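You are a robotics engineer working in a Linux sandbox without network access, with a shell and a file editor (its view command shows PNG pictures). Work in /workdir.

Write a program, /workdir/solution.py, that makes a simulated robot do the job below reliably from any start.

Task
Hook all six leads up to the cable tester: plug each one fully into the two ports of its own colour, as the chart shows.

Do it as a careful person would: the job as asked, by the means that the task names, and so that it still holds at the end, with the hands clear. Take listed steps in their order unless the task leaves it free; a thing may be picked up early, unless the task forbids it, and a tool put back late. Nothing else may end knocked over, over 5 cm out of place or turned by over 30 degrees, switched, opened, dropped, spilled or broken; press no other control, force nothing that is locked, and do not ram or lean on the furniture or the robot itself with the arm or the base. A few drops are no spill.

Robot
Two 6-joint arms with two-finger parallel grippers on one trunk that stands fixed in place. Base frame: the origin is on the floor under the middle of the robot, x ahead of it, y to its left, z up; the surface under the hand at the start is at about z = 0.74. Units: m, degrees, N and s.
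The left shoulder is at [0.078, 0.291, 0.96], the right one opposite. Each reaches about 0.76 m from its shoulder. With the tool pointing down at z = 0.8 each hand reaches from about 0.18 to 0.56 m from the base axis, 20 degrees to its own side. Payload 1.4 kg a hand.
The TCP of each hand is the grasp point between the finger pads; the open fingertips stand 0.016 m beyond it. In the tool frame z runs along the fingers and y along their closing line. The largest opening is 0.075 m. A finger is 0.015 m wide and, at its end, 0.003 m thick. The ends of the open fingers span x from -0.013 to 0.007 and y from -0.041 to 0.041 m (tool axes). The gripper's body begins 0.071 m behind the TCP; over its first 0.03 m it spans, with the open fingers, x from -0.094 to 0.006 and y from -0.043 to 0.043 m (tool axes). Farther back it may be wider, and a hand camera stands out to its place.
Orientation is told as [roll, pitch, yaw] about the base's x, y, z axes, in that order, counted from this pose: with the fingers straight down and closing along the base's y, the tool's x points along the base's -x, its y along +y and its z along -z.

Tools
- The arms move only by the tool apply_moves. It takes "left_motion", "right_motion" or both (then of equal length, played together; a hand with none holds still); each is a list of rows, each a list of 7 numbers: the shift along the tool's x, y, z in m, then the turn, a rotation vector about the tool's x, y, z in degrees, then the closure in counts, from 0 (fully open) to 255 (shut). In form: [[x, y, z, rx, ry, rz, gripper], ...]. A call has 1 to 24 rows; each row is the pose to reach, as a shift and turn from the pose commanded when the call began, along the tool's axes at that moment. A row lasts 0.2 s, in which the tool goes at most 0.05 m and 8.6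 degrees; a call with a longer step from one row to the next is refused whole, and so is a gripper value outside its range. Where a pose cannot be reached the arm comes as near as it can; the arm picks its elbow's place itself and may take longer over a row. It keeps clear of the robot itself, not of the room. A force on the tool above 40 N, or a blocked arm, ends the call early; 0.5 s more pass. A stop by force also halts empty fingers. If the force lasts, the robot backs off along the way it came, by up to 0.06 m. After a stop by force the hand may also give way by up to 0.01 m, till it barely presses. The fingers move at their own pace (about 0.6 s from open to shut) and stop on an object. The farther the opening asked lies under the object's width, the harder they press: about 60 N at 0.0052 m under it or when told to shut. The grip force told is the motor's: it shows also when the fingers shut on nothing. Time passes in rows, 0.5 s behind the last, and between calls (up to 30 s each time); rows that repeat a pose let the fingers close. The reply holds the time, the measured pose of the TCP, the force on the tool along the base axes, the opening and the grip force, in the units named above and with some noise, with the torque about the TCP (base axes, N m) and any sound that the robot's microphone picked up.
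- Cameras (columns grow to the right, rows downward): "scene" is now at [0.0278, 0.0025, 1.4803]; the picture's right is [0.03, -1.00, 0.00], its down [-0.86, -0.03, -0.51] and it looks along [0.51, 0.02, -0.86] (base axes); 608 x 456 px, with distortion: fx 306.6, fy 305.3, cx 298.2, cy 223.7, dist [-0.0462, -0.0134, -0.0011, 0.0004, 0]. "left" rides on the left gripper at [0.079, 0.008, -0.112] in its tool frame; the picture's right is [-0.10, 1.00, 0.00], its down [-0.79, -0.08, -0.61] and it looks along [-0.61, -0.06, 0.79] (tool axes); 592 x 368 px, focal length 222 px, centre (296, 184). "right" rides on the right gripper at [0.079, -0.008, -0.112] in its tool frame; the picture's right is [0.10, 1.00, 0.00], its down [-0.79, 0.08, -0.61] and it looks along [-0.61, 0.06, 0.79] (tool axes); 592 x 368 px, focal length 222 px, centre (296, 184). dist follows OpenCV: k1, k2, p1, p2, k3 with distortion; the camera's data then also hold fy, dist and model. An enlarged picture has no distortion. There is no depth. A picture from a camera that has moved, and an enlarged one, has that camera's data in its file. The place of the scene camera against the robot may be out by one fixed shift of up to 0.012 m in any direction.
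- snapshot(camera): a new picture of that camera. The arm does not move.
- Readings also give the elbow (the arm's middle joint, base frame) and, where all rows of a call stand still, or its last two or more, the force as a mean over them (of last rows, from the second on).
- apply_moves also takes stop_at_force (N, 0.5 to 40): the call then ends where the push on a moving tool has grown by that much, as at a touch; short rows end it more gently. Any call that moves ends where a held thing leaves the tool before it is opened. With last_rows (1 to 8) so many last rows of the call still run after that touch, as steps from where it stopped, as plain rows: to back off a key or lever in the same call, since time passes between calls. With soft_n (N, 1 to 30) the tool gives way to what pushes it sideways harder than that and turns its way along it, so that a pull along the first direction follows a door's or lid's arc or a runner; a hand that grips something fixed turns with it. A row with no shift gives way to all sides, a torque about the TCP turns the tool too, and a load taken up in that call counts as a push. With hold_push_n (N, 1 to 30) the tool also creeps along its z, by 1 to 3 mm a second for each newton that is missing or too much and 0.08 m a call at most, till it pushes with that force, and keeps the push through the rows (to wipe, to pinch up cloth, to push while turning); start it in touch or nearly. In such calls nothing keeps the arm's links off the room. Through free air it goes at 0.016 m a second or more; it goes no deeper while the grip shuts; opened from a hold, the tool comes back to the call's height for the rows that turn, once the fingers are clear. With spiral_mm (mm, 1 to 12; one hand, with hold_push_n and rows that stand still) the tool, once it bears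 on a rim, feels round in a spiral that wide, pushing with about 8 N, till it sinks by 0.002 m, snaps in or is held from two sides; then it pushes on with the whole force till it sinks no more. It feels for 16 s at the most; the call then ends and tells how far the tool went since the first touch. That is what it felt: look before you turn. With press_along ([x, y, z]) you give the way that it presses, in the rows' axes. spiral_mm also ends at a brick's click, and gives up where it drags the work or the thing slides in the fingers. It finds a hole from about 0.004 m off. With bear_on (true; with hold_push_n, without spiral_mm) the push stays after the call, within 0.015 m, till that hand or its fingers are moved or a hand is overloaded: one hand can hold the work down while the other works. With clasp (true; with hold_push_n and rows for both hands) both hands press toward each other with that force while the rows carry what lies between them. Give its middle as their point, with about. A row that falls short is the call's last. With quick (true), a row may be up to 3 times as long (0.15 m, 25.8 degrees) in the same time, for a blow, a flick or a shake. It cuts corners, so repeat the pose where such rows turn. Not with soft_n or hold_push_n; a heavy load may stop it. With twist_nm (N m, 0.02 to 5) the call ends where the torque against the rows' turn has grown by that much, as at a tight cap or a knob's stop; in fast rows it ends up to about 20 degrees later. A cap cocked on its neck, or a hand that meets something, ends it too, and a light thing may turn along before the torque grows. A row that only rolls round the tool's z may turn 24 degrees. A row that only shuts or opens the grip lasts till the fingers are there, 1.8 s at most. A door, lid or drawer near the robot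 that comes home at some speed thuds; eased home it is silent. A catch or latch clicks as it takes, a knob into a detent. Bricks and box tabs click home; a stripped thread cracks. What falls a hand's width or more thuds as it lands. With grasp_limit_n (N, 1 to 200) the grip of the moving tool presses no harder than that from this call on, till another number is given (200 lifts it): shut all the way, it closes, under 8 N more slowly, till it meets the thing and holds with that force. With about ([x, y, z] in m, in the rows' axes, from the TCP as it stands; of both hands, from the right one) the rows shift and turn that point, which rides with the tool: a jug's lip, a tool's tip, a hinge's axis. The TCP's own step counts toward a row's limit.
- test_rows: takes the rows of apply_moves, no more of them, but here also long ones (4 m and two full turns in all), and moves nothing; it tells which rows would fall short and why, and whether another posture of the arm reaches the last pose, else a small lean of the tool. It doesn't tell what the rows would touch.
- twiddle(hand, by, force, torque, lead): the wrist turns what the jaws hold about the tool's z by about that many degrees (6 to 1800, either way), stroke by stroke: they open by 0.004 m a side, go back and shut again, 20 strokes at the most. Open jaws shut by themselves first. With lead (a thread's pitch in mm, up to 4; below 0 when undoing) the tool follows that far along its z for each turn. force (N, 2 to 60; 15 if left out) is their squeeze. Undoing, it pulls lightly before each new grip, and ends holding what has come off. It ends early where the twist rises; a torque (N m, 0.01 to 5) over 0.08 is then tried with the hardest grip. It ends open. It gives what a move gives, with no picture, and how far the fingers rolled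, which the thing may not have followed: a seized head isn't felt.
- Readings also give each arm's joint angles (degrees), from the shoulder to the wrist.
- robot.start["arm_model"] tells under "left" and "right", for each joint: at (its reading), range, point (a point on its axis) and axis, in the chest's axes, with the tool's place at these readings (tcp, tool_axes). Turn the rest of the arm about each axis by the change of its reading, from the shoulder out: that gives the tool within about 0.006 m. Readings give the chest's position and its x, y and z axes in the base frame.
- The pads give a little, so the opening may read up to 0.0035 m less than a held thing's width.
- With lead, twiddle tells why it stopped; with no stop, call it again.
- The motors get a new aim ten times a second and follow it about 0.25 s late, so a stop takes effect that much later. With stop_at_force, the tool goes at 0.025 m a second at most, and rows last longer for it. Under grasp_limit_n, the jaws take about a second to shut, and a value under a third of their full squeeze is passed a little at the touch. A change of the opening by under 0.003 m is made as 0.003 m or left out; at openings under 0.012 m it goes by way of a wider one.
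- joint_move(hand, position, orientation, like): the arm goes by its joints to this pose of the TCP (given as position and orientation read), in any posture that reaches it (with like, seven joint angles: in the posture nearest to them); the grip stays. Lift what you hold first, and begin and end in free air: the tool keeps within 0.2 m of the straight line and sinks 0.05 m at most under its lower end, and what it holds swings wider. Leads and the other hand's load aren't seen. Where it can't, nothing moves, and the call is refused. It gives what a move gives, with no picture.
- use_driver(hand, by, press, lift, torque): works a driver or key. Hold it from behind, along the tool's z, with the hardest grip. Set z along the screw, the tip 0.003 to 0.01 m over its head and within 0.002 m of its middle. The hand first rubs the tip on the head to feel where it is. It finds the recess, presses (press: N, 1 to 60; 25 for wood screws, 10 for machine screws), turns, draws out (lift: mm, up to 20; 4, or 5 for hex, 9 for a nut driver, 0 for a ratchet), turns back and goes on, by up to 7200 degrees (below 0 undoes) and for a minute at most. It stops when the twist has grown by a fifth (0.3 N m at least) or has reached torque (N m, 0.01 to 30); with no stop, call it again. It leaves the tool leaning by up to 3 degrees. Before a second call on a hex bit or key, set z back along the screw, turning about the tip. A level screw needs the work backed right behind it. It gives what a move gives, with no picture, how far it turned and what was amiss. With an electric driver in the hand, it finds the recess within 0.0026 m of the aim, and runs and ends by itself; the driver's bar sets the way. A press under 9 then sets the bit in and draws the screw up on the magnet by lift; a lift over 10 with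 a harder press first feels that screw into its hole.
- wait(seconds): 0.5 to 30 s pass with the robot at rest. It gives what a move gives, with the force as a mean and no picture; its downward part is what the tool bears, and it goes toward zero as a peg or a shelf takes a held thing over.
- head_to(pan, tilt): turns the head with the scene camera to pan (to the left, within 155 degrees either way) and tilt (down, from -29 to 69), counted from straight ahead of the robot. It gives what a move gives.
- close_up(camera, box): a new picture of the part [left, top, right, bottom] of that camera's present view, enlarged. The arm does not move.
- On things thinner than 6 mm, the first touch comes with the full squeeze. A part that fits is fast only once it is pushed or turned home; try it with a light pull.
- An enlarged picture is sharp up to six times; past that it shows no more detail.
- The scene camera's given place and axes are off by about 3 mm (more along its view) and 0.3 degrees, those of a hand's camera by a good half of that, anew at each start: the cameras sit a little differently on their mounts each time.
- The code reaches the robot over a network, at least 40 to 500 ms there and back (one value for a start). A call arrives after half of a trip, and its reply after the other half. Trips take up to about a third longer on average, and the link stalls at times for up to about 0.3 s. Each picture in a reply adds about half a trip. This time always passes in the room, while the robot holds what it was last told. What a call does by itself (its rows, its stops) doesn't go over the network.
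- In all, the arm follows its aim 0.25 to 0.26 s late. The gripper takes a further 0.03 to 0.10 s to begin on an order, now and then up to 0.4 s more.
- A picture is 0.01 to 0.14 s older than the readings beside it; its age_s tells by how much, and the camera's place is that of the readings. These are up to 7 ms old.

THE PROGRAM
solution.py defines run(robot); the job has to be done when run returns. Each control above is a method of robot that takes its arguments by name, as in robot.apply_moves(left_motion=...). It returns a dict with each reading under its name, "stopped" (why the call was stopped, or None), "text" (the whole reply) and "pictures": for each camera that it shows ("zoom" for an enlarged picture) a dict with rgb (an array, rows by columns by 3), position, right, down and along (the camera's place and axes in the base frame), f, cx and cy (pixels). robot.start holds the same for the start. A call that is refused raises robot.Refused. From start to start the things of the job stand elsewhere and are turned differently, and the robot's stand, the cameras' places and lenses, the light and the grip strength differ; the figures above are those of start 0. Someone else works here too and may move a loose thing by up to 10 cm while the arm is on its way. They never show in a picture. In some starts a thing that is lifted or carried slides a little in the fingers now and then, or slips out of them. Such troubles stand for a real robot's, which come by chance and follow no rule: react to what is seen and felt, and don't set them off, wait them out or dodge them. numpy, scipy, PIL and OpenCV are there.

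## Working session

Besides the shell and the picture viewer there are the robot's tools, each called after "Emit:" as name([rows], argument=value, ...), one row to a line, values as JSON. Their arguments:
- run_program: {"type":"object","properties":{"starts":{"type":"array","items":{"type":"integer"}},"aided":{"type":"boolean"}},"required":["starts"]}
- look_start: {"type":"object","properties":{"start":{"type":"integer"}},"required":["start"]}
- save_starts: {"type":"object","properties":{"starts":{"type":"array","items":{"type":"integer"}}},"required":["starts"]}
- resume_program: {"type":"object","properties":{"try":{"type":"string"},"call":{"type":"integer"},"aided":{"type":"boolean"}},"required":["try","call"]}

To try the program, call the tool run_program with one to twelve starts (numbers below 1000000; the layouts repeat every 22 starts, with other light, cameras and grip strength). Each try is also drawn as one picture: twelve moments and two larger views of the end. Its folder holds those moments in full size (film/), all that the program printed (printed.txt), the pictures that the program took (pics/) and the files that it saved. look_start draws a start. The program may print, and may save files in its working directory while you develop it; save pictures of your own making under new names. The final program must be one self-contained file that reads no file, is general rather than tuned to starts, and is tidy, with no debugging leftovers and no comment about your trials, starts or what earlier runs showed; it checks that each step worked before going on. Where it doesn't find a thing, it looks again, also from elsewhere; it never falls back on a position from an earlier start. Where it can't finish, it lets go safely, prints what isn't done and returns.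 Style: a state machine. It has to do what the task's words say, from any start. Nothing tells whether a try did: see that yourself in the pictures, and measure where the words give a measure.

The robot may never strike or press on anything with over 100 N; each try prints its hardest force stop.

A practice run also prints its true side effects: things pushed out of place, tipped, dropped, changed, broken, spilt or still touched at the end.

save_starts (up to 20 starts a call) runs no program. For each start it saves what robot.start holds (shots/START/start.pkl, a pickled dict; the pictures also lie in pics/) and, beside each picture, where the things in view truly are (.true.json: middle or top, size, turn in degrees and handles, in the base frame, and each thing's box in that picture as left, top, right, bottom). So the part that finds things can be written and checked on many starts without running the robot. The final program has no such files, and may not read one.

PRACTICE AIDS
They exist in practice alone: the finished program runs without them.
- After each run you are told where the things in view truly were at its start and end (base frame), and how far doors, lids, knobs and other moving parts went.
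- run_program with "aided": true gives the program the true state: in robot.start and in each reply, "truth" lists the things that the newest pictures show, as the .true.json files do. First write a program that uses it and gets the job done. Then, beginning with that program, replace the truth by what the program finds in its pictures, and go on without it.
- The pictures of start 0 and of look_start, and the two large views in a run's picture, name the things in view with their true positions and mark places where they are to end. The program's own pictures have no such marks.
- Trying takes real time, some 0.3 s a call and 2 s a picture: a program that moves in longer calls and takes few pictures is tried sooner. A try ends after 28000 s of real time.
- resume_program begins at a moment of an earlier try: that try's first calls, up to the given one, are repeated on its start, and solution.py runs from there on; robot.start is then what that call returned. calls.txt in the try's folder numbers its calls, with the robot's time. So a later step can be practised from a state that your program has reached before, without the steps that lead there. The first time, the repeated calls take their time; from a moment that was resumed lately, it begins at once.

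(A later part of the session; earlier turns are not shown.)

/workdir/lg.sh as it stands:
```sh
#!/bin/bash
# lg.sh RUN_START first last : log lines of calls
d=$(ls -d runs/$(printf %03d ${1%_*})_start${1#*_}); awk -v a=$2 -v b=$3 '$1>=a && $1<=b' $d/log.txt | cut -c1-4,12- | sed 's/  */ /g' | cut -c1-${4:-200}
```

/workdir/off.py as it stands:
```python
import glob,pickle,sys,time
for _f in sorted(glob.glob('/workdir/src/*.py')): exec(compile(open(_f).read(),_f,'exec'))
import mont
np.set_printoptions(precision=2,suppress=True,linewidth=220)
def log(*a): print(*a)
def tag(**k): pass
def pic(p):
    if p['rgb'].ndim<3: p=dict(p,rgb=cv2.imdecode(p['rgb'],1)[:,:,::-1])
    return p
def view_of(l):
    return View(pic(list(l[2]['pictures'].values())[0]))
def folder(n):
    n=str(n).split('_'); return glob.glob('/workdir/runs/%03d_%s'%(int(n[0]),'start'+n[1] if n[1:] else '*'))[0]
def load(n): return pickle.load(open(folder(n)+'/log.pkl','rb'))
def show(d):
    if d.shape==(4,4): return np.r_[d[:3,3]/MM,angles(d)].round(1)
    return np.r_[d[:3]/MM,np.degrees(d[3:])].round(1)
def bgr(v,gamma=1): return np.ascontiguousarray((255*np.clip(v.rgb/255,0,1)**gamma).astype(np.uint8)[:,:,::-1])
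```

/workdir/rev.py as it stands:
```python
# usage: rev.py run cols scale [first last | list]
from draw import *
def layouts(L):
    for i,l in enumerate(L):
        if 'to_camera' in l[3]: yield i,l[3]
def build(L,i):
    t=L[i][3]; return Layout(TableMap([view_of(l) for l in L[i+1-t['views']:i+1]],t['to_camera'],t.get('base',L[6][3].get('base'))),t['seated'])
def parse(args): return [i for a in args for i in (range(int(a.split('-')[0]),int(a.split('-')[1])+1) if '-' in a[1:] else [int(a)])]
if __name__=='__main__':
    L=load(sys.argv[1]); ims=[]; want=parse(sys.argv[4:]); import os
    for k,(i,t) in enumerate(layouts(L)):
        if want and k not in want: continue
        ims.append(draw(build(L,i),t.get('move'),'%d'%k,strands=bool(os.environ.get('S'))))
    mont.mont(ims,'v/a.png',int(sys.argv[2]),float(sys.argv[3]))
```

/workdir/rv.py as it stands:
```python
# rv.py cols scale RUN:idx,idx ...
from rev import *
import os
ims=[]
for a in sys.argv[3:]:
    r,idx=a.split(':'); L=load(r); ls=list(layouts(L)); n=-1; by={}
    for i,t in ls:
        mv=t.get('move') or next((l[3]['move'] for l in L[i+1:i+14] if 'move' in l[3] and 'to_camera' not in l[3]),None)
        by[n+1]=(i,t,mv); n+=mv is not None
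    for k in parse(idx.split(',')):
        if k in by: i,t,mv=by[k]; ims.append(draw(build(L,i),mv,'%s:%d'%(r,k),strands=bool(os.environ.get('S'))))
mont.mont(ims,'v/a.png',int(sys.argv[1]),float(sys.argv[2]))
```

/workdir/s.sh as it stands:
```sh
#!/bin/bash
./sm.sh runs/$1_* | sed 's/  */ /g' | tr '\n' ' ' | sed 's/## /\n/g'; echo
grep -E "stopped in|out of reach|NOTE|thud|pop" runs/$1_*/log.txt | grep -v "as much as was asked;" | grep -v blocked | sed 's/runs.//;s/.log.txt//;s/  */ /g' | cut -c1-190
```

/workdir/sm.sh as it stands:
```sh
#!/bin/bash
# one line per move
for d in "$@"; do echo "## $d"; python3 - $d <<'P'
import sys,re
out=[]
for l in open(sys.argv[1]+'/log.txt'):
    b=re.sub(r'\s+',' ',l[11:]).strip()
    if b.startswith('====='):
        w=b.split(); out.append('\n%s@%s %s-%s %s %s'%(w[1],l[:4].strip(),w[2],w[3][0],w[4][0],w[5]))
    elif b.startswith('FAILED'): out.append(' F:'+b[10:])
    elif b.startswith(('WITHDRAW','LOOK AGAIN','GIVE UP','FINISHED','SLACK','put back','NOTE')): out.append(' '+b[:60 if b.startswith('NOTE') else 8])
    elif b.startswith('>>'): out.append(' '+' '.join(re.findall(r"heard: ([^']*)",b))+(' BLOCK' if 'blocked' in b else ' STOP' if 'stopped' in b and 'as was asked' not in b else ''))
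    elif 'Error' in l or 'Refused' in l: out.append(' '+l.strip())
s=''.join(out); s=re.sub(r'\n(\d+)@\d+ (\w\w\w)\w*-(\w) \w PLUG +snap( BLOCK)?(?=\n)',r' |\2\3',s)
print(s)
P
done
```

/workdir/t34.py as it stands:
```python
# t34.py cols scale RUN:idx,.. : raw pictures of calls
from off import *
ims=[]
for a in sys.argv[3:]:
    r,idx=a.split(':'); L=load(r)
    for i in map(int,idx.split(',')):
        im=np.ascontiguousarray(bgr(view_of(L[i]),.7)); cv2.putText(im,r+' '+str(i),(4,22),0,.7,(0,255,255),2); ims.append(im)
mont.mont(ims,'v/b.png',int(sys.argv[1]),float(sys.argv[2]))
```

Emit:
run_program(starts=[33,34,36,38,40,42,43,88,90,93,95,97])

```text
start 33: the program ran to its end; ended at 814 s after 583 calls; force stops 0; side effects: none; picture: runs/028_start33/film.png
truly, at the start (base frame, m): white lead middle [0.336, 0.065, 0.742]; white plug middle [0.495, 0.057, 0.747], turned -102.0 degrees; white plug middle [0.484, 0.006, 0.747], turned -102.0 degrees; yellow lead middle [0.291, 0.333, 0.743]; yellow plug middle [0.439, 0.324, 0.746], turned -105.0 degrees; yellow plug middle [0.426, 0.276, 0.747], turned -105.0 degrees; green lead middle [0.29, -0.193, 0.742]; green plug middle [0.43, -0.154, 0.746], turned -84.0 degrees; green plug middle [0.435, -0.205, 0.746], turned -84.0 degrees; blue lead middle [0.325, 0.292, 0.744]; blue plug middle [0.468, 0.224, 0.747], turned -124.0 degrees; blue plug middle [0.416, 0.194, 0.747], turned -114.0 degrees; red lead middle [0.366, -0.081, 0.742]; red plug middle [0.512, -0.067, 0.746], turned -95.0 degrees; red plug middle [0.508, -0.119, 0.746], turned -95.0 degrees; black lead middle [0.392, -0.428, 0.742]
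truly, at the end (base frame, m): white lead middle [0.448, -0.081, 0.76]; white plug middle [0.547, 0.062, 0.782], turned -90.0 degrees; white plug middle [0.547, -0.288, 0.782], turned -90.0 degrees; yellow lead middle [0.428, -0.026, 0.761]; yellow plug middle [0.542, 0.152, 0.782], turned -89.0 degrees; yellow plug middle [0.542, -0.197, 0.782], turned -91.0 degrees; green lead middle [0.434, -0.07, 0.758]; green plug middle [0.54, 0.107, 0.782], turned -89.0 degrees; green plug middle [0.539, -0.242, 0.782], turned -91.0 degrees; blue lead middle [0.434, 0.068, 0.758]; blue plug middle [0.541, 0.242, 0.782], turned -89.0 degrees; blue plug middle [0.541, -0.107, 0.782], turned -90.0 degrees; red lead middle [0.446, 0.079, 0.761]; red plug middle [0.538, 0.286, 0.782], turned -86.0 degrees; red plug middle [0.538, -0.063, 0.781], turned -90.0 degrees; black lead middle [0.428, 0.023, 0.762]
All six leads are hooked up.
real 1222 cpu 45

start 34: the program ran to its end; ended at 761 s after 638 calls; force stops 0; side effects: none; picture: runs/028_start34/film.png
truly, at the start (base frame, m): white lead middle [0.319, -0.032, 0.746]; white plug middle [0.454, 0.067, 0.747], turned -60.0 degrees; white plug middle [0.462, 0.01, 0.747], turned -62.0 degrees; yellow lead middle [0.357, 0.208, 0.742]; yellow plug middle [0.467, 0.306, 0.746], turned -62.0 degrees; yellow plug middle [0.495, 0.261, 0.746], turned -60.0 degrees; green lead middle [0.327, -0.083, 0.745]; green plug middle [0.463, -0.134, 0.746], turned -118.0 degrees; green plug middle [0.438, -0.178, 0.746], turned -120.0 degrees; blue lead middle [0.315, 0.24, 0.744]; blue plug middle [0.458, 0.211, 0.747], turned -105.0 degrees; blue plug middle [0.444, 0.167, 0.748], turned -114.0 degrees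; red lead middle [0.359, -0.057, 0.744]; red plug middle [0.504, -0.031, 0.746], turned -87.0 degrees; red plug middle [0.502, -0.083, 0.746], turned -90.0 degrees; black lead middle [0.336, -0.289, 0.742]
truly, at the end (base frame, m): white lead middle [0.444, -0.079, 0.761]; white plug middle [0.547, 0.062, 0.782], turned -90.0 degrees; white plug middle [0.547, -0.288, 0.782], turned -90.0 degrees; yellow lead middle [0.432, -0.022, 0.762]; yellow plug middle [0.542, 0.152, 0.782], turned -90.0 degrees; yellow plug middle [0.542, -0.198, 0.782], turned -90.0 degrees; green lead middle [0.432, -0.069, 0.757]; green plug middle [0.54, 0.107, 0.782], turned -90.0 degrees; green plug middle [0.54, -0.243, 0.782], turned -90.0 degrees; blue lead middle [0.433, 0.067, 0.759]; blue plug middle [0.542, 0.242, 0.782], turned -90.0 degrees; blue plug middle [0.541, -0.107, 0.782], turned -90.0 degrees; red lead middle [0.452, 0.081, 0.763]; red plug middle [0.538, 0.287, 0.782], turned -89.0 degrees; red plug middle [0.538, -0.063, 0.782], turned -90.0 degrees; black lead middle [0.428, 0.021, 0.763]
All six leads are hooked up.
real 1166 cpu 43

start 36: the program ran to its end; ended at 687 s after 529 calls; force stops 0; side effects: none; picture: runs/028_start36/film.png
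truly, at the start (base frame, m): white lead middle [0.335, 0.111, 0.743]; white plug middle [0.488, 0.128, 0.747], turned -86.0 degrees; white plug middle [0.495, 0.077, 0.747], turned -95.0 degrees; yellow lead middle [0.344, 0.332, 0.742]; yellow plug middle [0.479, 0.392, 0.746], turned -76.0 degrees; yellow plug middle [0.492, 0.341, 0.746], turned -76.0 degrees; green lead middle [0.282, -0.151, 0.742]; green plug middle [0.411, -0.082, 0.746], turned -72.0 degrees; green plug middle [0.426, -0.131, 0.746], turned -72.0 degrees; blue lead middle [0.355, 0.171, 0.743]; blue plug middle [0.495, 0.225, 0.747], turned -80.0 degrees; blue plug middle [0.499, 0.173, 0.747], turned -76.0 degrees; red lead middle [0.336, -0.042, 0.742]; red plug middle [0.474, -0.01, 0.746], turned -78.0 degrees; red plug middle [0.484, -0.061, 0.746], turned -78.0 degrees; black lead middle [0.307, -0.323, 0.742]
truly, at the end (base frame, m): white lead middle [0.425, -0.06, 0.758]; white plug middle [0.547, 0.112, 0.782], turned -90.0 degrees; white plug middle [0.547, -0.238, 0.782], turned -90.0 degrees; yellow lead middle [0.431, 0.028, 0.764]; yellow plug middle [0.542, 0.202, 0.782], turned -90.0 degrees; yellow plug middle [0.542, -0.148, 0.782], turned -90.0 degrees; green lead middle [0.434, -0.023, 0.761]; green plug middle [0.54, 0.157, 0.782], turned -90.0 degrees; green plug middle [0.54, -0.193, 0.782], turned -90.0 degrees; blue lead middle [0.436, 0.122, 0.76]; blue plug middle [0.541, 0.292, 0.782], turned -89.0 degrees; blue plug middle [0.541, -0.058, 0.782], turned -91.0 degrees; red lead middle [0.429, 0.161, 0.759]; red plug middle [0.539, 0.337, 0.782], turned -89.0 degrees; red plug middle [0.538, -0.013, 0.782], turned -90.0 degrees; black lead middle [0.427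, 0.073, 0.763]
All six leads are hooked up.
real 987 cpu 40

start 38: the program ran to its end; ended at 917 s after 580 calls; force stops 0; side effects: none; picture: runs/028_start38/film.png
truly, at the start (base frame, m): white lead middle [0.305, 0.084, 0.742]; white plug middle [0.464, 0.077, 0.747], turned -102.0 degrees; white plug middle [0.453, 0.026, 0.747], turned -102.0 degrees; yellow lead middle [0.293, 0.327, 0.742]; yellow plug middle [0.44, 0.315, 0.746], turned -105.0 degrees; yellow plug middle [0.427, 0.264, 0.746], turned -105.0 degrees; green lead middle [0.323, -0.083, 0.744]; green plug middle [0.451, -0.15, 0.746], turned -125.0 degrees; green plug middle [0.421, -0.191, 0.746], turned -130.0 degrees; blue lead middle [0.345, 0.237, 0.742]; blue plug middle [0.491, 0.221, 0.747], turned -106.0 degrees; blue plug middle [0.476, 0.171, 0.747], turned -106.0 degrees; red lead middle [0.317, -0.095, 0.744]; red plug middle [0.458, -0.05, 0.746], turned -84.0 degrees; red plug middle [0.461, -0.1, 0.747], turned -87.0 degrees; black lead middle [0.33, -0.256, 0.742]
truly, at the end (base frame, m): white lead middle [0.432, -0.117, 0.757]; white plug middle [0.547, 0.062, 0.782], turned -90.0 degrees; white plug middle [0.546, -0.288, 0.782], turned -90.0 degrees; yellow lead middle [0.466, -0.025, 0.772]; yellow plug middle [0.542, 0.152, 0.782], turned -89.0 degrees; yellow plug middle [0.542, -0.198, 0.782], turned 90.0 degrees; green lead middle [0.442, -0.078, 0.757]; green plug middle [0.54, 0.107, 0.782], turned -88.0 degrees; green plug middle [0.54, -0.243, 0.782], turned -90.0 degrees; blue lead middle [0.438, 0.066, 0.758]; blue plug middle [0.542, 0.242, 0.782], turned -90.0 degrees; blue plug middle [0.541, -0.107, 0.782],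 turned -90.0 degrees; red lead middle [0.447, 0.087, 0.764]; red plug middle [0.538, 0.287, 0.782], turned -89.0 degrees; red plug middle [0.538, -0.063, 0.781], turned -90.0 degrees; black lead middle [0.427, 0.024, 0.762]
All six leads are hooked up.
real 1262 cpu 44

start 40: the program ran to its end; ended at 600 s after 494 calls; force stops 0; side effects: none; picture: runs/028_start40/film.png
truly, at the start (base frame, m): white lead middle [0.326, 0.017, 0.742]; white plug middle [0.487, 0.056, 0.747], turned -82.0 degrees; white plug middle [0.478, 0.002, 0.747], turned -87.0 degrees; yellow lead middle [0.313, 0.326, 0.742]; yellow plug middle [0.46, 0.314, 0.746], turned -105.0 degrees; yellow plug middle [0.447, 0.264, 0.746], turned -105.0 degrees; green lead middle [0.352, -0.174, 0.742]; green plug middle [0.493, -0.138, 0.746], turned -86.0 degrees; green plug middle [0.497, -0.19, 0.746], turned -86.0 degrees; blue lead middle [0.362, 0.16, 0.742]; blue plug middle [0.505, 0.196, 0.747], turned -86.0 degrees; blue plug middle [0.509, 0.145, 0.747], turned -86.0 degrees; red lead middle [0.356, -0.062, 0.742]; red plug middle [0.497, -0.041, 0.746], turned -81.0 degrees; red plug middle [0.502, -0.092, 0.746], turned -95.0 degrees; black lead middle [0.337, -0.335, 0.742]
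truly, at the end (base frame, m): white lead middle [0.427, -0.109, 0.759]; white plug middle [0.547, 0.062, 0.782], turned -90.0 degrees; white plug middle [0.547, -0.288, 0.782], turned -90.0 degrees; yellow lead middle [0.433, -0.014, 0.764]; yellow plug middle [0.542, 0.152, 0.782], turned -90.0 degrees; yellow plug middle [0.542, -0.197, 0.782], turned -91.0 degrees; green lead middle [0.433, -0.074, 0.761]; green plug middle [0.54, 0.107, 0.782], turned -90.0 degrees; green plug middle [0.539, -0.242, 0.782], turned -91.0 degrees; blue lead middle [0.434, 0.073, 0.76]; blue plug middle [0.541, 0.242, 0.782], turned -90.0 degrees; blue plug middle [0.541, -0.107, 0.782], turned -90.0 degrees; red lead middle [0.429, 0.106, 0.758]; red plug middle [0.538, 0.286, 0.782], turned -87.0 degrees; red plug middle [0.538, -0.063, 0.782], turned -90.0 degrees; black lead middle [0.427, 0.015, 0.764]
All six leads are hooked up.
real 885 cpu 34

start 42: the program ran to its end; ended at 807 s after 685 calls; force stops 1, the hardest at 46 N; side effects: none; picture: runs/028_start42/film.png
truly, at the start (base frame, m): white lead middle [0.304, 0.056, 0.742]; white plug middle [0.458, 0.094, 0.747], turned -86.0 degrees; white plug middle [0.462, 0.042, 0.747], turned -86.0 degrees; yellow lead middle [0.352, 0.33, 0.742]; yellow plug middle [0.5, 0.329, 0.746], turned -101.0 degrees; yellow plug middle [0.49, 0.278, 0.746], turned -101.0 degrees; green lead middle [0.353, -0.149, 0.742]; green plug middle [0.497, -0.171, 0.746], turned -109.0 degrees; green plug middle [0.48, -0.22, 0.746], turned -109.0 degrees; blue lead middle [0.312, 0.182, 0.742]; blue plug middle [0.454, 0.221, 0.747], turned -85.0 degrees; blue plug middle [0.458, 0.169, 0.747],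 turned -85.0 degrees; red lead middle [0.365, -0.068, 0.742]; red plug middle [0.511, -0.055, 0.746], turned -95.0 degrees; red plug middle [0.507, -0.107, 0.746], turned -95.0 degrees; black lead middle [0.311, -0.326, 0.742]
truly, at the end (base frame, m): white lead middle [0.447, -0.085, 0.761]; white plug middle [0.547, 0.062, 0.782], turned -90.0 degrees; white plug middle [0.547, -0.287, 0.782], turned -91.0 degrees; yellow lead middle [0.432, -0.021, 0.762]; yellow plug middle [0.542, 0.152, 0.782], turned -89.0 degrees; yellow plug middle [0.542, -0.197, 0.782], turned -91.0 degrees; green lead middle [0.438, -0.074, 0.761]; green plug middle [0.54, 0.107, 0.782], turned -89.0 degrees; green plug middle [0.539, -0.242, 0.782], turned -91.0 degrees; blue lead middle [0.438, 0.072, 0.759]; blue plug middle [0.541, 0.242, 0.782], turned -90.0 degrees; blue plug middle [0.541, -0.107, 0.782], turned -91.0 degrees; red lead middle [0.456, 0.07, 0.765]; red plug middle [0.538, 0.287, 0.781], turned -89.0 degrees; red plug middle [0.538, -0.063, 0.781], turned -90.0 degrees; black lead middle [0.428, 0.023, 0.762]
All six leads are hooked up.
real 1171 cpu 62

start 43: the program ran to its end; ended at 834 s after 519 calls; force stops 0; side effects: none; picture: runs/028_start43/film.png
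truly, at the start (base frame, m): white lead middle [0.291, -0.111, 0.742]; white plug middle [0.432, -0.037, 0.747], turned -72.0 degrees; white plug middle [0.448, -0.086, 0.747], turned -72.0 degrees; yellow lead middle [0.276, 0.17, 0.742]; yellow plug middle [0.393, 0.261, 0.746], turned -62.0 degrees; yellow plug middle [0.417, 0.215, 0.746], turned -62.0 degrees; green lead middle [0.294, -0.24, 0.743]; green plug middle [0.436, -0.278, 0.746], turned -111.0 degrees; green plug middle [0.41, -0.323, 0.746], turned -112.0 degrees; blue lead middle [0.286, 0.021, 0.742]; blue plug middle [0.412, 0.098, 0.747], turned -69.0 degrees; blue plug middle [0.43, 0.05, 0.747], turned -69.0 degrees; red lead middle [0.309, -0.215, 0.744]; red plug middle [0.453, -0.18, 0.746], turned -88.0 degrees; red plug middle [0.453, -0.232, 0.746], turned -88.0 degrees; black lead middle [0.281, -0.353, 0.742]
truly, at the end (base frame, m): white lead middle [0.4, -0.18, 0.764]; white plug middle [0.497, -0.038, 0.782], turned -90.0 degrees; white plug middle [0.497, -0.387, 0.782], turned -91.0 degrees; yellow lead middle [0.382, -0.121, 0.763]; yellow plug middle [0.492, 0.052, 0.782], turned -90.0 degrees; yellow plug middle [0.492, -0.298, 0.782], turned -90.0 degrees; green lead middle [0.401, -0.167, 0.768]; green plug middle [0.49, 0.007, 0.782], turned 92.0 degrees; green plug middle [0.49, -0.343, 0.782], turned 89.0 degrees; blue lead middle [0.388, -0.042, 0.758]; blue plug middle [0.491, 0.142, 0.782], turned -90.0 degrees; blue plug middle [0.491, -0.208, 0.782], turned -89.0 degrees; red lead middle [0.392, -0.012, 0.761]; red plug middle [0.488, 0.187, 0.782], turned -89.0 degrees; red plug middle [0.488, -0.163, 0.782], turned -90.0 degrees; black lead middle [0.377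, -0.079, 0.763]
All six leads are hooked up.
real 1192 cpu 34

start 88: the program ran to its end; ended at 2025 s after 1182 calls; force stops 2, the hardest at 128 N; side effects: none; picture: runs/028_start88/film.png
truly, at the start (base frame, m): white lead middle [0.341, 0.076, 0.743]; white plug middle [0.49, 0.124, 0.747], turned -81.0 degrees; white plug middle [0.501, 0.073, 0.747], turned -87.0 degrees; yellow lead middle [0.359, 0.368, 0.742]; yellow plug middle [0.507, 0.377, 0.746], turned -97.0 degrees; yellow plug middle [0.501, 0.326, 0.746], turned -97.0 degrees; green lead middle [0.34, -0.122, 0.743]; green plug middle [0.485, -0.103, 0.746], turned -93.0 degrees; green plug middle [0.48, -0.154, 0.746], turned -96.0 degrees; blue lead middle [0.329, 0.268, 0.742]; blue plug middle [0.473, 0.241, 0.747], turned -111.0 degrees; blue plug middle [0.455, 0.192, 0.747], turned -111.0 degrees; red lead middle [0.324, 0.037, 0.743]; red plug middle [0.467, 0.021, 0.746], turned -109.0 degrees; red plug middle [0.457, -0.03, 0.746], turned -104.0 degrees; black lead middle [0.324, -0.186, 0.743]
truly, at the end (base frame, m): white lead middle [0.431, -0.06, 0.755]; white plug middle [0.547, 0.112, 0.782], turned -90.0 degrees; white plug middle [0.547, -0.238, 0.782], turned -90.0 degrees; yellow lead middle [0.432, 0.028, 0.761]; yellow plug middle [0.542, 0.202, 0.782], turned -89.0 degrees; yellow plug middle [0.542, -0.148, 0.782], turned -91.0 degrees; green lead middle [0.432, -0.015, 0.758]; green plug middle [0.54, 0.157, 0.782], turned -89.0 degrees; green plug middle [0.539, -0.192, 0.782], turned -92.0 degrees; blue lead middle [0.433, 0.119, 0.759]; blue plug middle [0.541, 0.292, 0.782], turned -89.0 degrees; blue plug middle [0.541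, -0.058, 0.781], turned -90.0 degrees; red lead middle [0.431, 0.151, 0.757]; red plug middle [0.538, 0.336, 0.782], turned -88.0 degrees; red plug middle [0.536, -0.015, 0.78], turned -84.0 degrees; black lead middle [0.461, -0.018, 0.76]
Not fully plugged in: black SEND
real 3151 cpu 101

start 90: the program ran to its end; ended at 763 s after 525 calls; force stops 0; side effects: none; picture: runs/028_start90/film.png
truly, at the start (base frame, m): white lead middle [0.286, -0.061, 0.742]; white plug middle [0.441, -0.089, 0.747], turned -110.0 degrees; white plug middle [0.425, -0.138, 0.747], turned -110.0 degrees; yellow lead middle [0.307, 0.224, 0.742]; yellow plug middle [0.455, 0.216, 0.746], turned -103.0 degrees; yellow plug middle [0.443, 0.165, 0.746], turned -103.0 degrees; green lead middle [0.28, -0.348, 0.742]; green plug middle [0.414, -0.291, 0.746], turned -77.0 degrees; green plug middle [0.426, -0.342, 0.746], turned -77.0 degrees; blue lead middle [0.293, 0.03, 0.742]; blue plug middle [0.433, 0.075, 0.747], turned -81.0 degrees; blue plug middle [0.44, 0.024, 0.747], turned -84.0 degrees; red lead middle [0.289, -0.221, 0.742]; red plug middle [0.433, -0.197, 0.746], turned -91.0 degrees; red plug middle [0.433, -0.249, 0.746], turned -91.0 degrees; black lead middle [0.305, -0.491, 0.742]
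truly, at the end (base frame, m): white lead middle [0.399, -0.232, 0.763]; white plug middle [0.497, -0.088, 0.782], turned -90.0 degrees; white plug middle [0.497, -0.437, 0.782], turned -91.0 degrees; yellow lead middle [0.382, -0.171, 0.762]; yellow plug middle [0.492, 0.002, 0.782], turned -90.0 degrees; yellow plug middle [0.492, -0.348, 0.782], turned -90.0 degrees; green lead middle [0.382, -0.217, 0.759]; green plug middle [0.49, -0.043, 0.782], turned -90.0 degrees; green plug middle [0.489, -0.393, 0.782], turned -91.0 degrees; blue lead middle [0.383, -0.083, 0.758]; blue plug middle [0.491, 0.092, 0.782], turned -90.0 degrees; blue plug middle [0.491, -0.258, 0.782], turned -90.0 degrees; red lead middle [0.393, -0.067, 0.762]; red plug middle [0.488, 0.137, 0.782], turned -89.0 degrees; red plug middle [0.488, -0.213, 0.782], turned -90.0 degrees; black lead middle [0.378, -0.128, 0.762]
All six leads are hooked up.
real 1014 cpu 38

start 93: the program ran to its end; ended at 830 s after 554 calls; force stops 0; side effects: none; picture: runs/028_start93/film.png
truly, at the start (base frame, m): white lead middle [0.34, 0.132, 0.743]; white plug middle [0.501, 0.092, 0.747], turned -112.0 degrees; white plug middle [0.464, 0.046, 0.747], turned -107.0 degrees; yellow lead middle [0.322, 0.376, 0.742]; yellow plug middle [0.47, 0.368, 0.746], turned -103.0 degrees; yellow plug middle [0.458, 0.317, 0.746], turned -103.0 degrees; green lead middle [0.364, -0.238, 0.742]; green plug middle [0.5, -0.185, 0.746], turned -79.0 degrees; green plug middle [0.51, -0.236, 0.746], turned -79.0 degrees; blue lead middle [0.339, 0.118, 0.744]; blue plug middle [0.459, 0.201, 0.747], turned -66.0 degrees; blue plug middle [0.482, 0.158, 0.748], turned -60.0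 degrees; red lead middle [0.326, -0.089, 0.742]; red plug middle [0.467, -0.05, 0.746], turned -85.0 degrees; red plug middle [0.472, -0.102, 0.746], turned -85.0 degrees; black lead middle [0.323, -0.345, 0.742]
truly, at the end (base frame, m): white lead middle [0.426, -0.11, 0.758]; white plug middle [0.547, 0.062, 0.782], turned -90.0 degrees; white plug middle [0.547, -0.288, 0.782], turned -90.0 degrees; yellow lead middle [0.433, -0.019, 0.764]; yellow plug middle [0.542, 0.152, 0.782], turned -90.0 degrees; yellow plug middle [0.542, -0.197, 0.782], turned -91.0 degrees; green lead middle [0.434, -0.074, 0.761]; green plug middle [0.54, 0.107, 0.782], turned -89.0 degrees; green plug middle [0.54, -0.243, 0.782], turned -90.0 degrees; blue lead middle [0.434, 0.072, 0.76]; blue plug middle [0.542, 0.242, 0.782], turned -90.0 degrees; blue plug middle [0.541, -0.107, 0.782], turned -91.0 degrees; red lead middle [0.43, 0.106, 0.759]; red plug middle [0.539, 0.287, 0.782], turned -89.0 degrees; red plug middle [0.538, -0.063, 0.782], turned -90.0 degrees; black lead middle [0.427, 0.017, 0.763]
All six leads are hooked up.
real 1109 cpu 46

start 95: the program ran to its end; ended at 860 s after 637 calls; force stops 1, the hardest at 50 N; side effects: none; picture: runs/028_start95/film.png
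truly, at the start (base frame, m): white lead middle [0.303, 0.037, 0.744]; white plug middle [0.436, 0.122, 0.747], turned -68.0 degrees; white plug middle [0.451, 0.089, 0.747], turned -65.0 degrees; yellow lead middle [0.343, 0.427, 0.742]; yellow plug middle [0.472, 0.355, 0.746], turned -129.0 degrees; yellow plug middle [0.44, 0.315, 0.746], turned -129.0 degrees; green lead middle [0.366, -0.184, 0.744]; green plug middle [0.506, -0.142, 0.746], turned -84.0 degrees; green plug middle [0.51, -0.194, 0.746], turned -84.0 degrees; blue lead middle [0.342, 0.221, 0.742]; blue plug middle [0.487, 0.247, 0.747], turned -90.0 degrees; blue plug middle [0.487, 0.195, 0.747], turned -90.0 degrees; red lead middle [0.317, 0.003, 0.744]; red plug middle [0.466, 0.016, 0.746], turned -92.0 degrees; red plug middle [0.456, -0.034, 0.746], turned -92.0 degrees; black lead middle [0.297, -0.249, 0.744]
truly, at the end (base frame, m): white lead middle [0.47, -0.036, 0.766]; white plug middle [0.547, 0.112, 0.782], turned -90.0 degrees; white plug middle [0.547, -0.238, 0.782], turned -90.0 degrees; yellow lead middle [0.432, 0.028, 0.761]; yellow plug middle [0.542, 0.202, 0.782], turned -90.0 degrees; yellow plug middle [0.542, -0.148, 0.782], turned -90.0 degrees; green lead middle [0.432, -0.017, 0.759]; green plug middle [0.54, 0.157, 0.782], turned -90.0 degrees; green plug middle [0.539, -0.192, 0.781], turned -91.0 degrees; blue lead middle [0.439, 0.12, 0.755]; blue plug middle [0.541, 0.292, 0.782], turned -89.0 degrees; blue plug middle [0.541, -0.058, 0.782], turned -90.0 degrees; red lead middle [0.452, 0.151, 0.759]; red plug middle [0.538, 0.338, 0.782], turned -91.0 degrees; red plug middle [0.538, -0.013, 0.781], turned -88.0 degrees; black lead middle [0.428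, 0.073, 0.762]
All six leads are hooked up.
real 1327 cpu 49

start 97: the program ran to its end; ended at 722 s after 537 calls; force stops 0; side effects: none; picture: runs/028_start97/film.png
truly, at the start (base frame, m): white lead middle [0.312, 0.049, 0.742]; white plug middle [0.467, 0.08, 0.747], turned -88.0 degrees; white plug middle [0.469, 0.028, 0.747], turned -88.0 degrees; yellow lead middle [0.343, 0.334, 0.743]; yellow plug middle [0.482, 0.383, 0.746], turned -85.0 degrees; yellow plug middle [0.491, 0.333, 0.746], turned -81.0 degrees; green lead middle [0.305, -0.149, 0.742]; green plug middle [0.45, -0.135, 0.746], turned -95.0 degrees; green plug middle [0.445, -0.187, 0.746], turned -95.0 degrees; blue lead middle [0.374, 0.29, 0.744]; blue plug middle [0.499, 0.214, 0.747], turned -130.0 degrees; blue plug middle [0.466, 0.174, 0.747], turned -132.0 degrees; red lead middle [0.33, -0.027, 0.742]; red plug middle [0.476, -0.012, 0.746], turned -94.0 degrees; red plug middle [0.472, -0.064, 0.746], turned -94.0 degrees; black lead middle [0.334, -0.251, 0.742]
truly, at the end (base frame, m): white lead middle [0.445, -0.083, 0.761]; white plug middle [0.547, 0.062, 0.782], turned -90.0 degrees; white plug middle [0.547, -0.287, 0.782], turned -91.0 degrees; yellow lead middle [0.431, -0.025, 0.762]; yellow plug middle [0.542, 0.152, 0.782], turned -90.0 degrees; yellow plug middle [0.542, -0.198, 0.782], turned -91.0 degrees; green lead middle [0.433, -0.068, 0.759]; green plug middle [0.54, 0.107, 0.782], turned -90.0 degrees; green plug middle [0.54, -0.242, 0.782], turned -91.0 degrees; blue lead middle [0.433, 0.067, 0.759]; blue plug middle [0.542, 0.242, 0.782], turned -90.0 degrees; blue plug middle [0.541, -0.108, 0.782], turned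 -91.0 degrees; red lead middle [0.452, 0.071, 0.764]; red plug middle [0.538, 0.286, 0.782], turned -86.0 degrees; red plug middle [0.538, -0.063, 0.781], turned -88.0 degrees; black lead middle [0.428, 0.022, 0.763]
All six leads are hooked up.
real 1008 cpu 43
```

```bash
cd /workdir && ./s.sh 028 | sed -E 's/\|[a-z]{3}[SR] ?/./g; s/[0-9]+@//g' | cut -c1-700
```

```text
runs/028_start33  .58 red-S r LIFT ...171 yellow-S l PEEL 191 yellow-R l PEEL  211 red-S l PLUG WITHDRAW WITHDRAW snap ..334 blue-R l TUG  350 blue-R l LIFT ...457 black-S r LIFT .507 black-S r TUG  523 black-S l PLUG F:gauge put back 546 black-S l PLUG snap FINISHED 
runs/028_start34  ...122 green-R r PEEL  142 black-S r SLIDE 158 green-R r SLIDE 174 black-S r SLIDE 190 green-R r PLUG WITHDRAW WITHDRAW WITHDRAW snap .321 red-S r TUG ...432 yellow-R l TUG  448 yellow-R l LIFT .496 yellow-R l LIFT .549 black-S r LIFT .601 black-S l PLUG snap FINISHED 
runs/028_start36  29 red-S r LIFT ...139 white-R l PEEL .194 white-R l TUG .239 white-R l TUG ...350 yellow-R l TUG  366 black-S r LIFT ..448 yellow-R l LIFT .496 yellow-R r PLUG snap FINISHED 
runs/028_start38  25 red-S r LIFT ...135 green-S r PEEL ..227 red-S r TUG ...337 blue-R l SLIDE  353 blue-R r PLUG F:gauge put back .408 blue-R r PLUG F:take_plug 425 blue-R r TUG  441 black-S r TUG .486 black-S r LIFT .536 black-S l PLUG snap FINISHED 
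runs/028_start40  .64 red-S r LIFT .......309 yellow-R l LIFT ..387 black-S r LIFT 406 black-R r PLUG F:gauge put back .459 black-S l PLUG snap FINISHED 
runs/028_start42  25 white-R l LIFT 44 red-S r LIFT ....187 red-S l TUG .234 red-S l TUG .281 white-R r PLUG thud STOP F:carry 298 white-R r PLUG F:take_plug 308 white-R r PLUG F:take_plug .348 white-R l TUG  364 white-R r SLIDE 380 white-R r SLIDE .431 yellow-R l LIFT ..510 black-S r LIFT ..603 red-R r RESEAT 633 red-R r RESEAT 663 red-S l RESEAT FINISHED 
runs/028_start43  .60 red-S r LIFT ..139 green-R r PEEL  158 green-R r PLUG WITHDRAW snap ....341 black-S r TUG  357 yellow-R l LIFT ..434 black-S r LIFT .484 black-S r PLUG snap FINISHED 
runs/028_start88  ...122 green-S r PEEL ..207 white-R r PLUG BLOCK STOP BLOCK BLOCK WITHDRAW snap ..348 yellow-R l TUG  364 black-S r SLIDE 380 yellow-R l LIFT ..461 black-S r LIFT 482 black-S r SLIDE 499 black-S r SLIDE 515 black-S r SLIDE 531 black-S r SLIDE 547 black-S r LIFT thud .600 black-S l PLUG WITHDRAW SLACK [ F:gauge put back 642 black-S l TUG  659 black-S l TUG 675 black-S l PLUG F:take_plug NOTE roll [-57.8 14.5 9. 58. -0. -21.5] 691 black-S l PLUG F:take_plug NOTE roll [-51.8 11.6 9. 58. -0. -13. ] 707 black-S l PLUG F:take_plug NOTE roll [-45.3 20.6 9. 58. -0. -20. ] 723 black-S l TUG 739 black-S l PLUG F:take_plug NOTE roll [-71.5 4.2 9. -58. -0. 0. ] 755 black-S l LIFT F:tak
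runs/028_start90  .60 red-S r LIFT ......278 green-S r TUG .327 yellow-R l LIFT .375 yellow-R l LIFT .424 black-S r LIFT .474 black-S r SLIDE 490 black-S r PLUG snap FINISHED 
runs/028_start93  25 red-S r LIFT ...133 white-R l PEEL .186 red-S r SLIDE .239 red-S l TUG ..314 green-S r LIFT .364 yellow-R l LIFT ..443 black-S r LIFT .493 black-S l PLUG F:gauge put back 515 black-S l PLUG snap FINISHED 
runs/028_start95  25 white-R l LIFT .81 red-S r LIFT ..160 green-S r PEEL .212 white-R l TUG .263 red-S l TUG  279 red-S l TUG .324 red-S l TUG  340 red-S l PLUG F:take_plug .386 green-S r TUG  402 green-S l PLUG STOP F:carry put back 423 green-S r LIFT .473 yellow-R l LIFT ..552 black-S r LIFT .602 black-S l PLUG snap FINISHED 
runs/028_start97  ....155 yellow-R l PEEL .205 white-R r PLUG F:gauge put back .262 blue-R l TUG .311 green-S r TUG .357 black-S r TUG  373 yellow-R l LIFT ..452 black-S r LIFT .502 black-S l PLUG snap FINISHED 
028_start42: 291 352.2 >> ['heard: thud', 'stopped in row 18 (right hand): the force on the tool passed its limit at 46 N (the readings are from after the stop); the commanded pose is now th
028_start88: 234 384.8 >> ['stopped in row 5 (right hand): the force on the tool passed its limit at 40 N (the readings are from after the stop); the commanded pose is now the measured one']
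028_start88: 562 929.7 >> ['heard: thud']
028_start88: 683 1137.6 NOTE roll [-57.8 14.5 9. 58. -0. -21.5]
028_start88: 699 1167.8 NOTE roll [-51.8 11.6 9. 58. -0. -13. ]
028_start88: 715 1198.1 NOTE roll [-45.3 20.6 9. 58. -0. -20. ]
028_start88: 747 1255.0 NOTE roll [-71.5 4.2 9. -58. -0. 0. ]
028_start88: 763 1287.6 NOTE roll None
028_start88: 794 1338.1 NOTE roll [-73.5 0.3 9. 58. -0. -25.5]
028_start88: 826 1395.7 NOTE roll [-89.6 -16.4 9. 58. -0. -14. ]
028_start88: 842 1426.6 NOTE roll [-88.5 -8.6 9. -58. -0. -1.5]
028_start88: 858 1457.7 NOTE roll [-86.5 -5.6 9. 58. -0. -13. ]
028_start88: 874 1488.9 NOTE roll [-87.2 -2.5 9. -58. -0. -4.5]
028_start88: 890 1520.0 NOTE roll [-87.9 -0.6 9. 58. -0. -13. ]
028_start88: 906 1551.0 NOTE roll [-91.5 -0.1 9. -58. -0. -3. ]
028_start88:1030 1756.6 >> ['stopped in row 1 (left hand): the force on the tool passed its limit at 128 N (the readings are from after the stop); the commanded pose is now the measured one'
028_start88:1045 1780.7 NOTE roll [-39.1 5.4 9. 58. -0. -23. ]
028_start88:1142 1944.3 NOTE roll [-61.4 -9.1 9. 58. -0. -11.5]
028_start88:1158 1975.2 NOTE roll [-57.7 -2.7 9. 58. -0. -5.5]
028_start88:1174 2007.9 NOTE roll [-52.5 9.4 9. 58. -0. -3. ]
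028_start95: 411 549.9 >> ['stopped in row 14 (left hand): the force on the tool passed its limit at 50 N (the readings are from after the stop); the commanded pose is now the measured one']
```

```bash
cd /workdir && ./sm.sh runs/028_start88 | tr '\n' ' ' | sed -E 's/ +/ /g; s/NOTE roll \[[^]]*\]/roll/g; s/black-S //g' | cut -c500-2000; echo; ./lg.sh 28_88 1012 1034 170 | grep -v "look "; python3 rv.py 3 0.8 28_88:20,21,22,23,24,25,26,27,36
```

```text
 PLUG F:take_plug roll 29@755 l LIFT F:take_plug NOTE roll None 30@770 l TUG F:take_cable 31@786 l SLIDE F:take_plug roll 32@802 l TUG 33@818 l PLUG F:take_plug roll 34@834 l PLUG F:take_plug roll 35@850 l SLIDE F:take_plug roll 36@866 l SLIDE F:take_plug roll 37@882 l SLIDE F:take_plug roll 38@898 l SLIDE F:take_plug roll 39@914 l TUG 40@930 l SLIDE F:take_plug 41@940 l SLIDE F:take_plug 42@950 l SLIDE F:take_plug 43@960 l SLIDE F:take_plug 44@970 l SLIDE F:take_plug 45@980 l SLIDE F:take_plug 46@990 l TUG 47@1006 l TUG 48@1022 l SLIDE STOP F:take_plug 49@1037 l PLUG F:take_plug roll 50@1053 l PLUG F:take_plug 51@1063 l SLIDE F:take_plug 52@1078 l PLUG F:take_plug 53@1088 l PLUG F:take_plug 54@1098 l SLIDE F:take_plug 55@1108 l SLIDE F:take_plug 56@1118 l TUG 57@1134 l PLUG F:take_plug roll 58@1150 l PLUG F:take_plug roll 59@1166 l SLIDE F:take_plug roll 60@1182 l TUG GIVE UP 

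1013 shut [ 1. -1.4 2.1 -0.2 -0.3 -0.4] width 0.00 21.00
1022 ranks bla-S! 18.4
1022 drag cost 0.72 0
1022 ===== 48 black SEND left SLIDE [-84.8 15.8 8.5] [-0. 0.] [-80.4 -13.8 8.5]
1027 sight [-0.8 -5.1 -0.8 -0.1 -1.2 -1.7] 0.34
1027 sight sideways [-1.6 -0.5 3.3 -0.2 0.7 -1.6] 0.84
1030 >> ['stopped in row 1 (left hand): the force on the tool passed its limit at 128 N (the readings are from after the stop); the commanded pose is now the measured one
1030 shut [14.7 0.4 11.6 0.5 -4.1 0.6] width 1.60 21.00
1030 FAILED in take_plug
```

View /workdir/v/a.png

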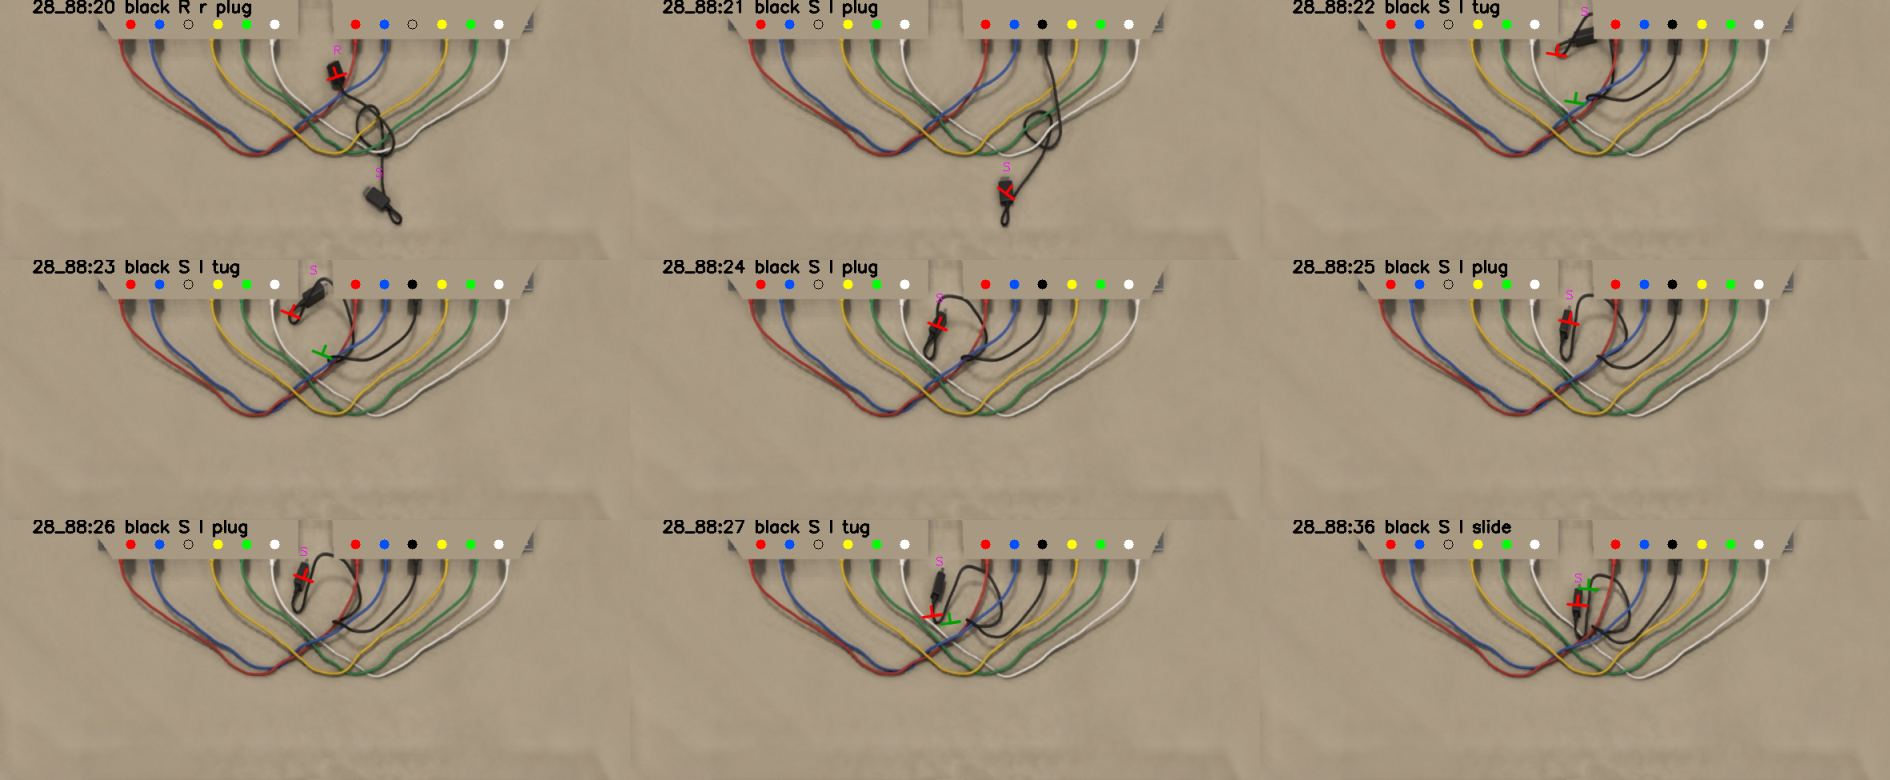

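```bash
cd /workdir && ./lg.sh 28_88 461 575 150 | grep -E "ranks|=====|shut|thud|drag" ; python3 rv.py 3 0.8 28_88:14,15,16,17,18,19; python3 t34.py 3 0.7 28_88:553,605,1027; python3 - <<'E'
from off import *
L=load('28_88')
for i in (1028,1029,1030,1031): print(L[i][0],len(L[i][1].get('left_motion',[])),L[i][1].get('stop_at_force'),[L[i][2]['left_'+k] for k in ('position','force','gripper_width','gripper_force')])
E
```

```text
 461 ranks bla-S 6.5 bla-R 12.0
 461 ===== 14 black SEND right LIFT [ -98.6 -339.9 -117. ] [-0. 24.] [-260. -96. 36.6]
 470 shut [ 0.7 0.2 -0.8 0.1 -0.2 -0.2] width 20.50 21.00
 482 ranks bla-S 6.4 bla-R 11.7
 482 drag cost 0.00 0
 482 ===== 15 black SEND right SLIDE [-161.7 -320. -85.5] [-0. 0.] [-116.5 -341.5 -85.5]
 491 shut [-0.6 1.3 -0.2 0.1 -0.1 0.2] width 20.00 21.00
 499 ranks bla-S 6.9 bla-R 11.7
 499 drag cost 0.00 0
 499 ===== 16 black SEND right SLIDE [-117.5 -339.7 -77. ] [-0. 0.] [-128.7 -291. -77. ]
 507 shut [-0.1 0.4 -1.1 -0.2 -0.1 0.1] width 20.00 21.00
 515 ranks bla-S 7.3 bla-R 11.7
 515 drag cost 0.00 0
 515 ===== 17 black SEND right SLIDE [-129.7 -293.4 -70. ] [-0. 0.] [ -91.4 -325.6 -70. ]
 523 shut [-0.3 1.9 -0.1 0.3 -0.4 0.1] width 20.00 21.00
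 531 ranks bla-S 7.9 bla-R 11.7
 531 drag cost 0.00 0
 531 ===== 18 black SEND right SLIDE [ -92.4 -323.7 -64.5] [-0. 0.] [-133.6 -295.4 -64.5]
 539 shut [ 1. 1.6 -0.1 0. -0.2 0.4] width 20.00 21.00
 547 ranks bla-S 8.3 bla-R 11.7
 547 ===== 19 black SEND right LIFT [-137.6 -297.5 -64.5] [-0. 0.] [-65. -12. -20.]
 555 shut [-1.5 0.6 -1. 0.1 0. -0.2] width 20.00 21.00
 562 >> ['heard: thud']
 566 ranks bla-R 0.2 bla-S! 4.3
 566 ===== 20 black RETURN right PLUG [-69.4 -33.3 18.5] [-0. 0.] 
 575 shut [-5.3 -1.1 -0.1 -0.3 0.1 0.2] width 20.00 21.00
apply_moves 3 None [[0.4685, 0.0714, 0.766], [-0.4, 0.6, 3.4], 0.037, 0.5]
apply_moves 7 9 [[0.4712, 0.0706, 0.7571], [-0.9, 1.6, 3.3], 0.037, 0.5]
apply_moves 1 None [[0.4806, 0.0716, 0.7652], [-4.5, 3.7, 4.0], 0.0016, 60.0]
apply_moves 2 None [[0.4807, 0.0719, 0.7652], [-2.8, 3.3, 5.3], 0.0016, 60.1]Traceback (most recent call last):
  File "/workdir/t34.py", line 7, in <module>
    im=np.ascontiguousarray(bgr(view_of(L[i]),.7)); cv2.putText(im,r+' '+str(i),(4,22),0,.7,(0,255,255),2); ims.append(im)
                                ~~~~~~~^^^^^^
  File "/workdir/off.py", line 11, in view_of
    return View(pic(list(l[2]['pictures'].values())[0]))
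                    ~~~~~~~~~~~~~~~~~~~~~~~~~~~~~~~^^^
IndexError: list index out of range
```

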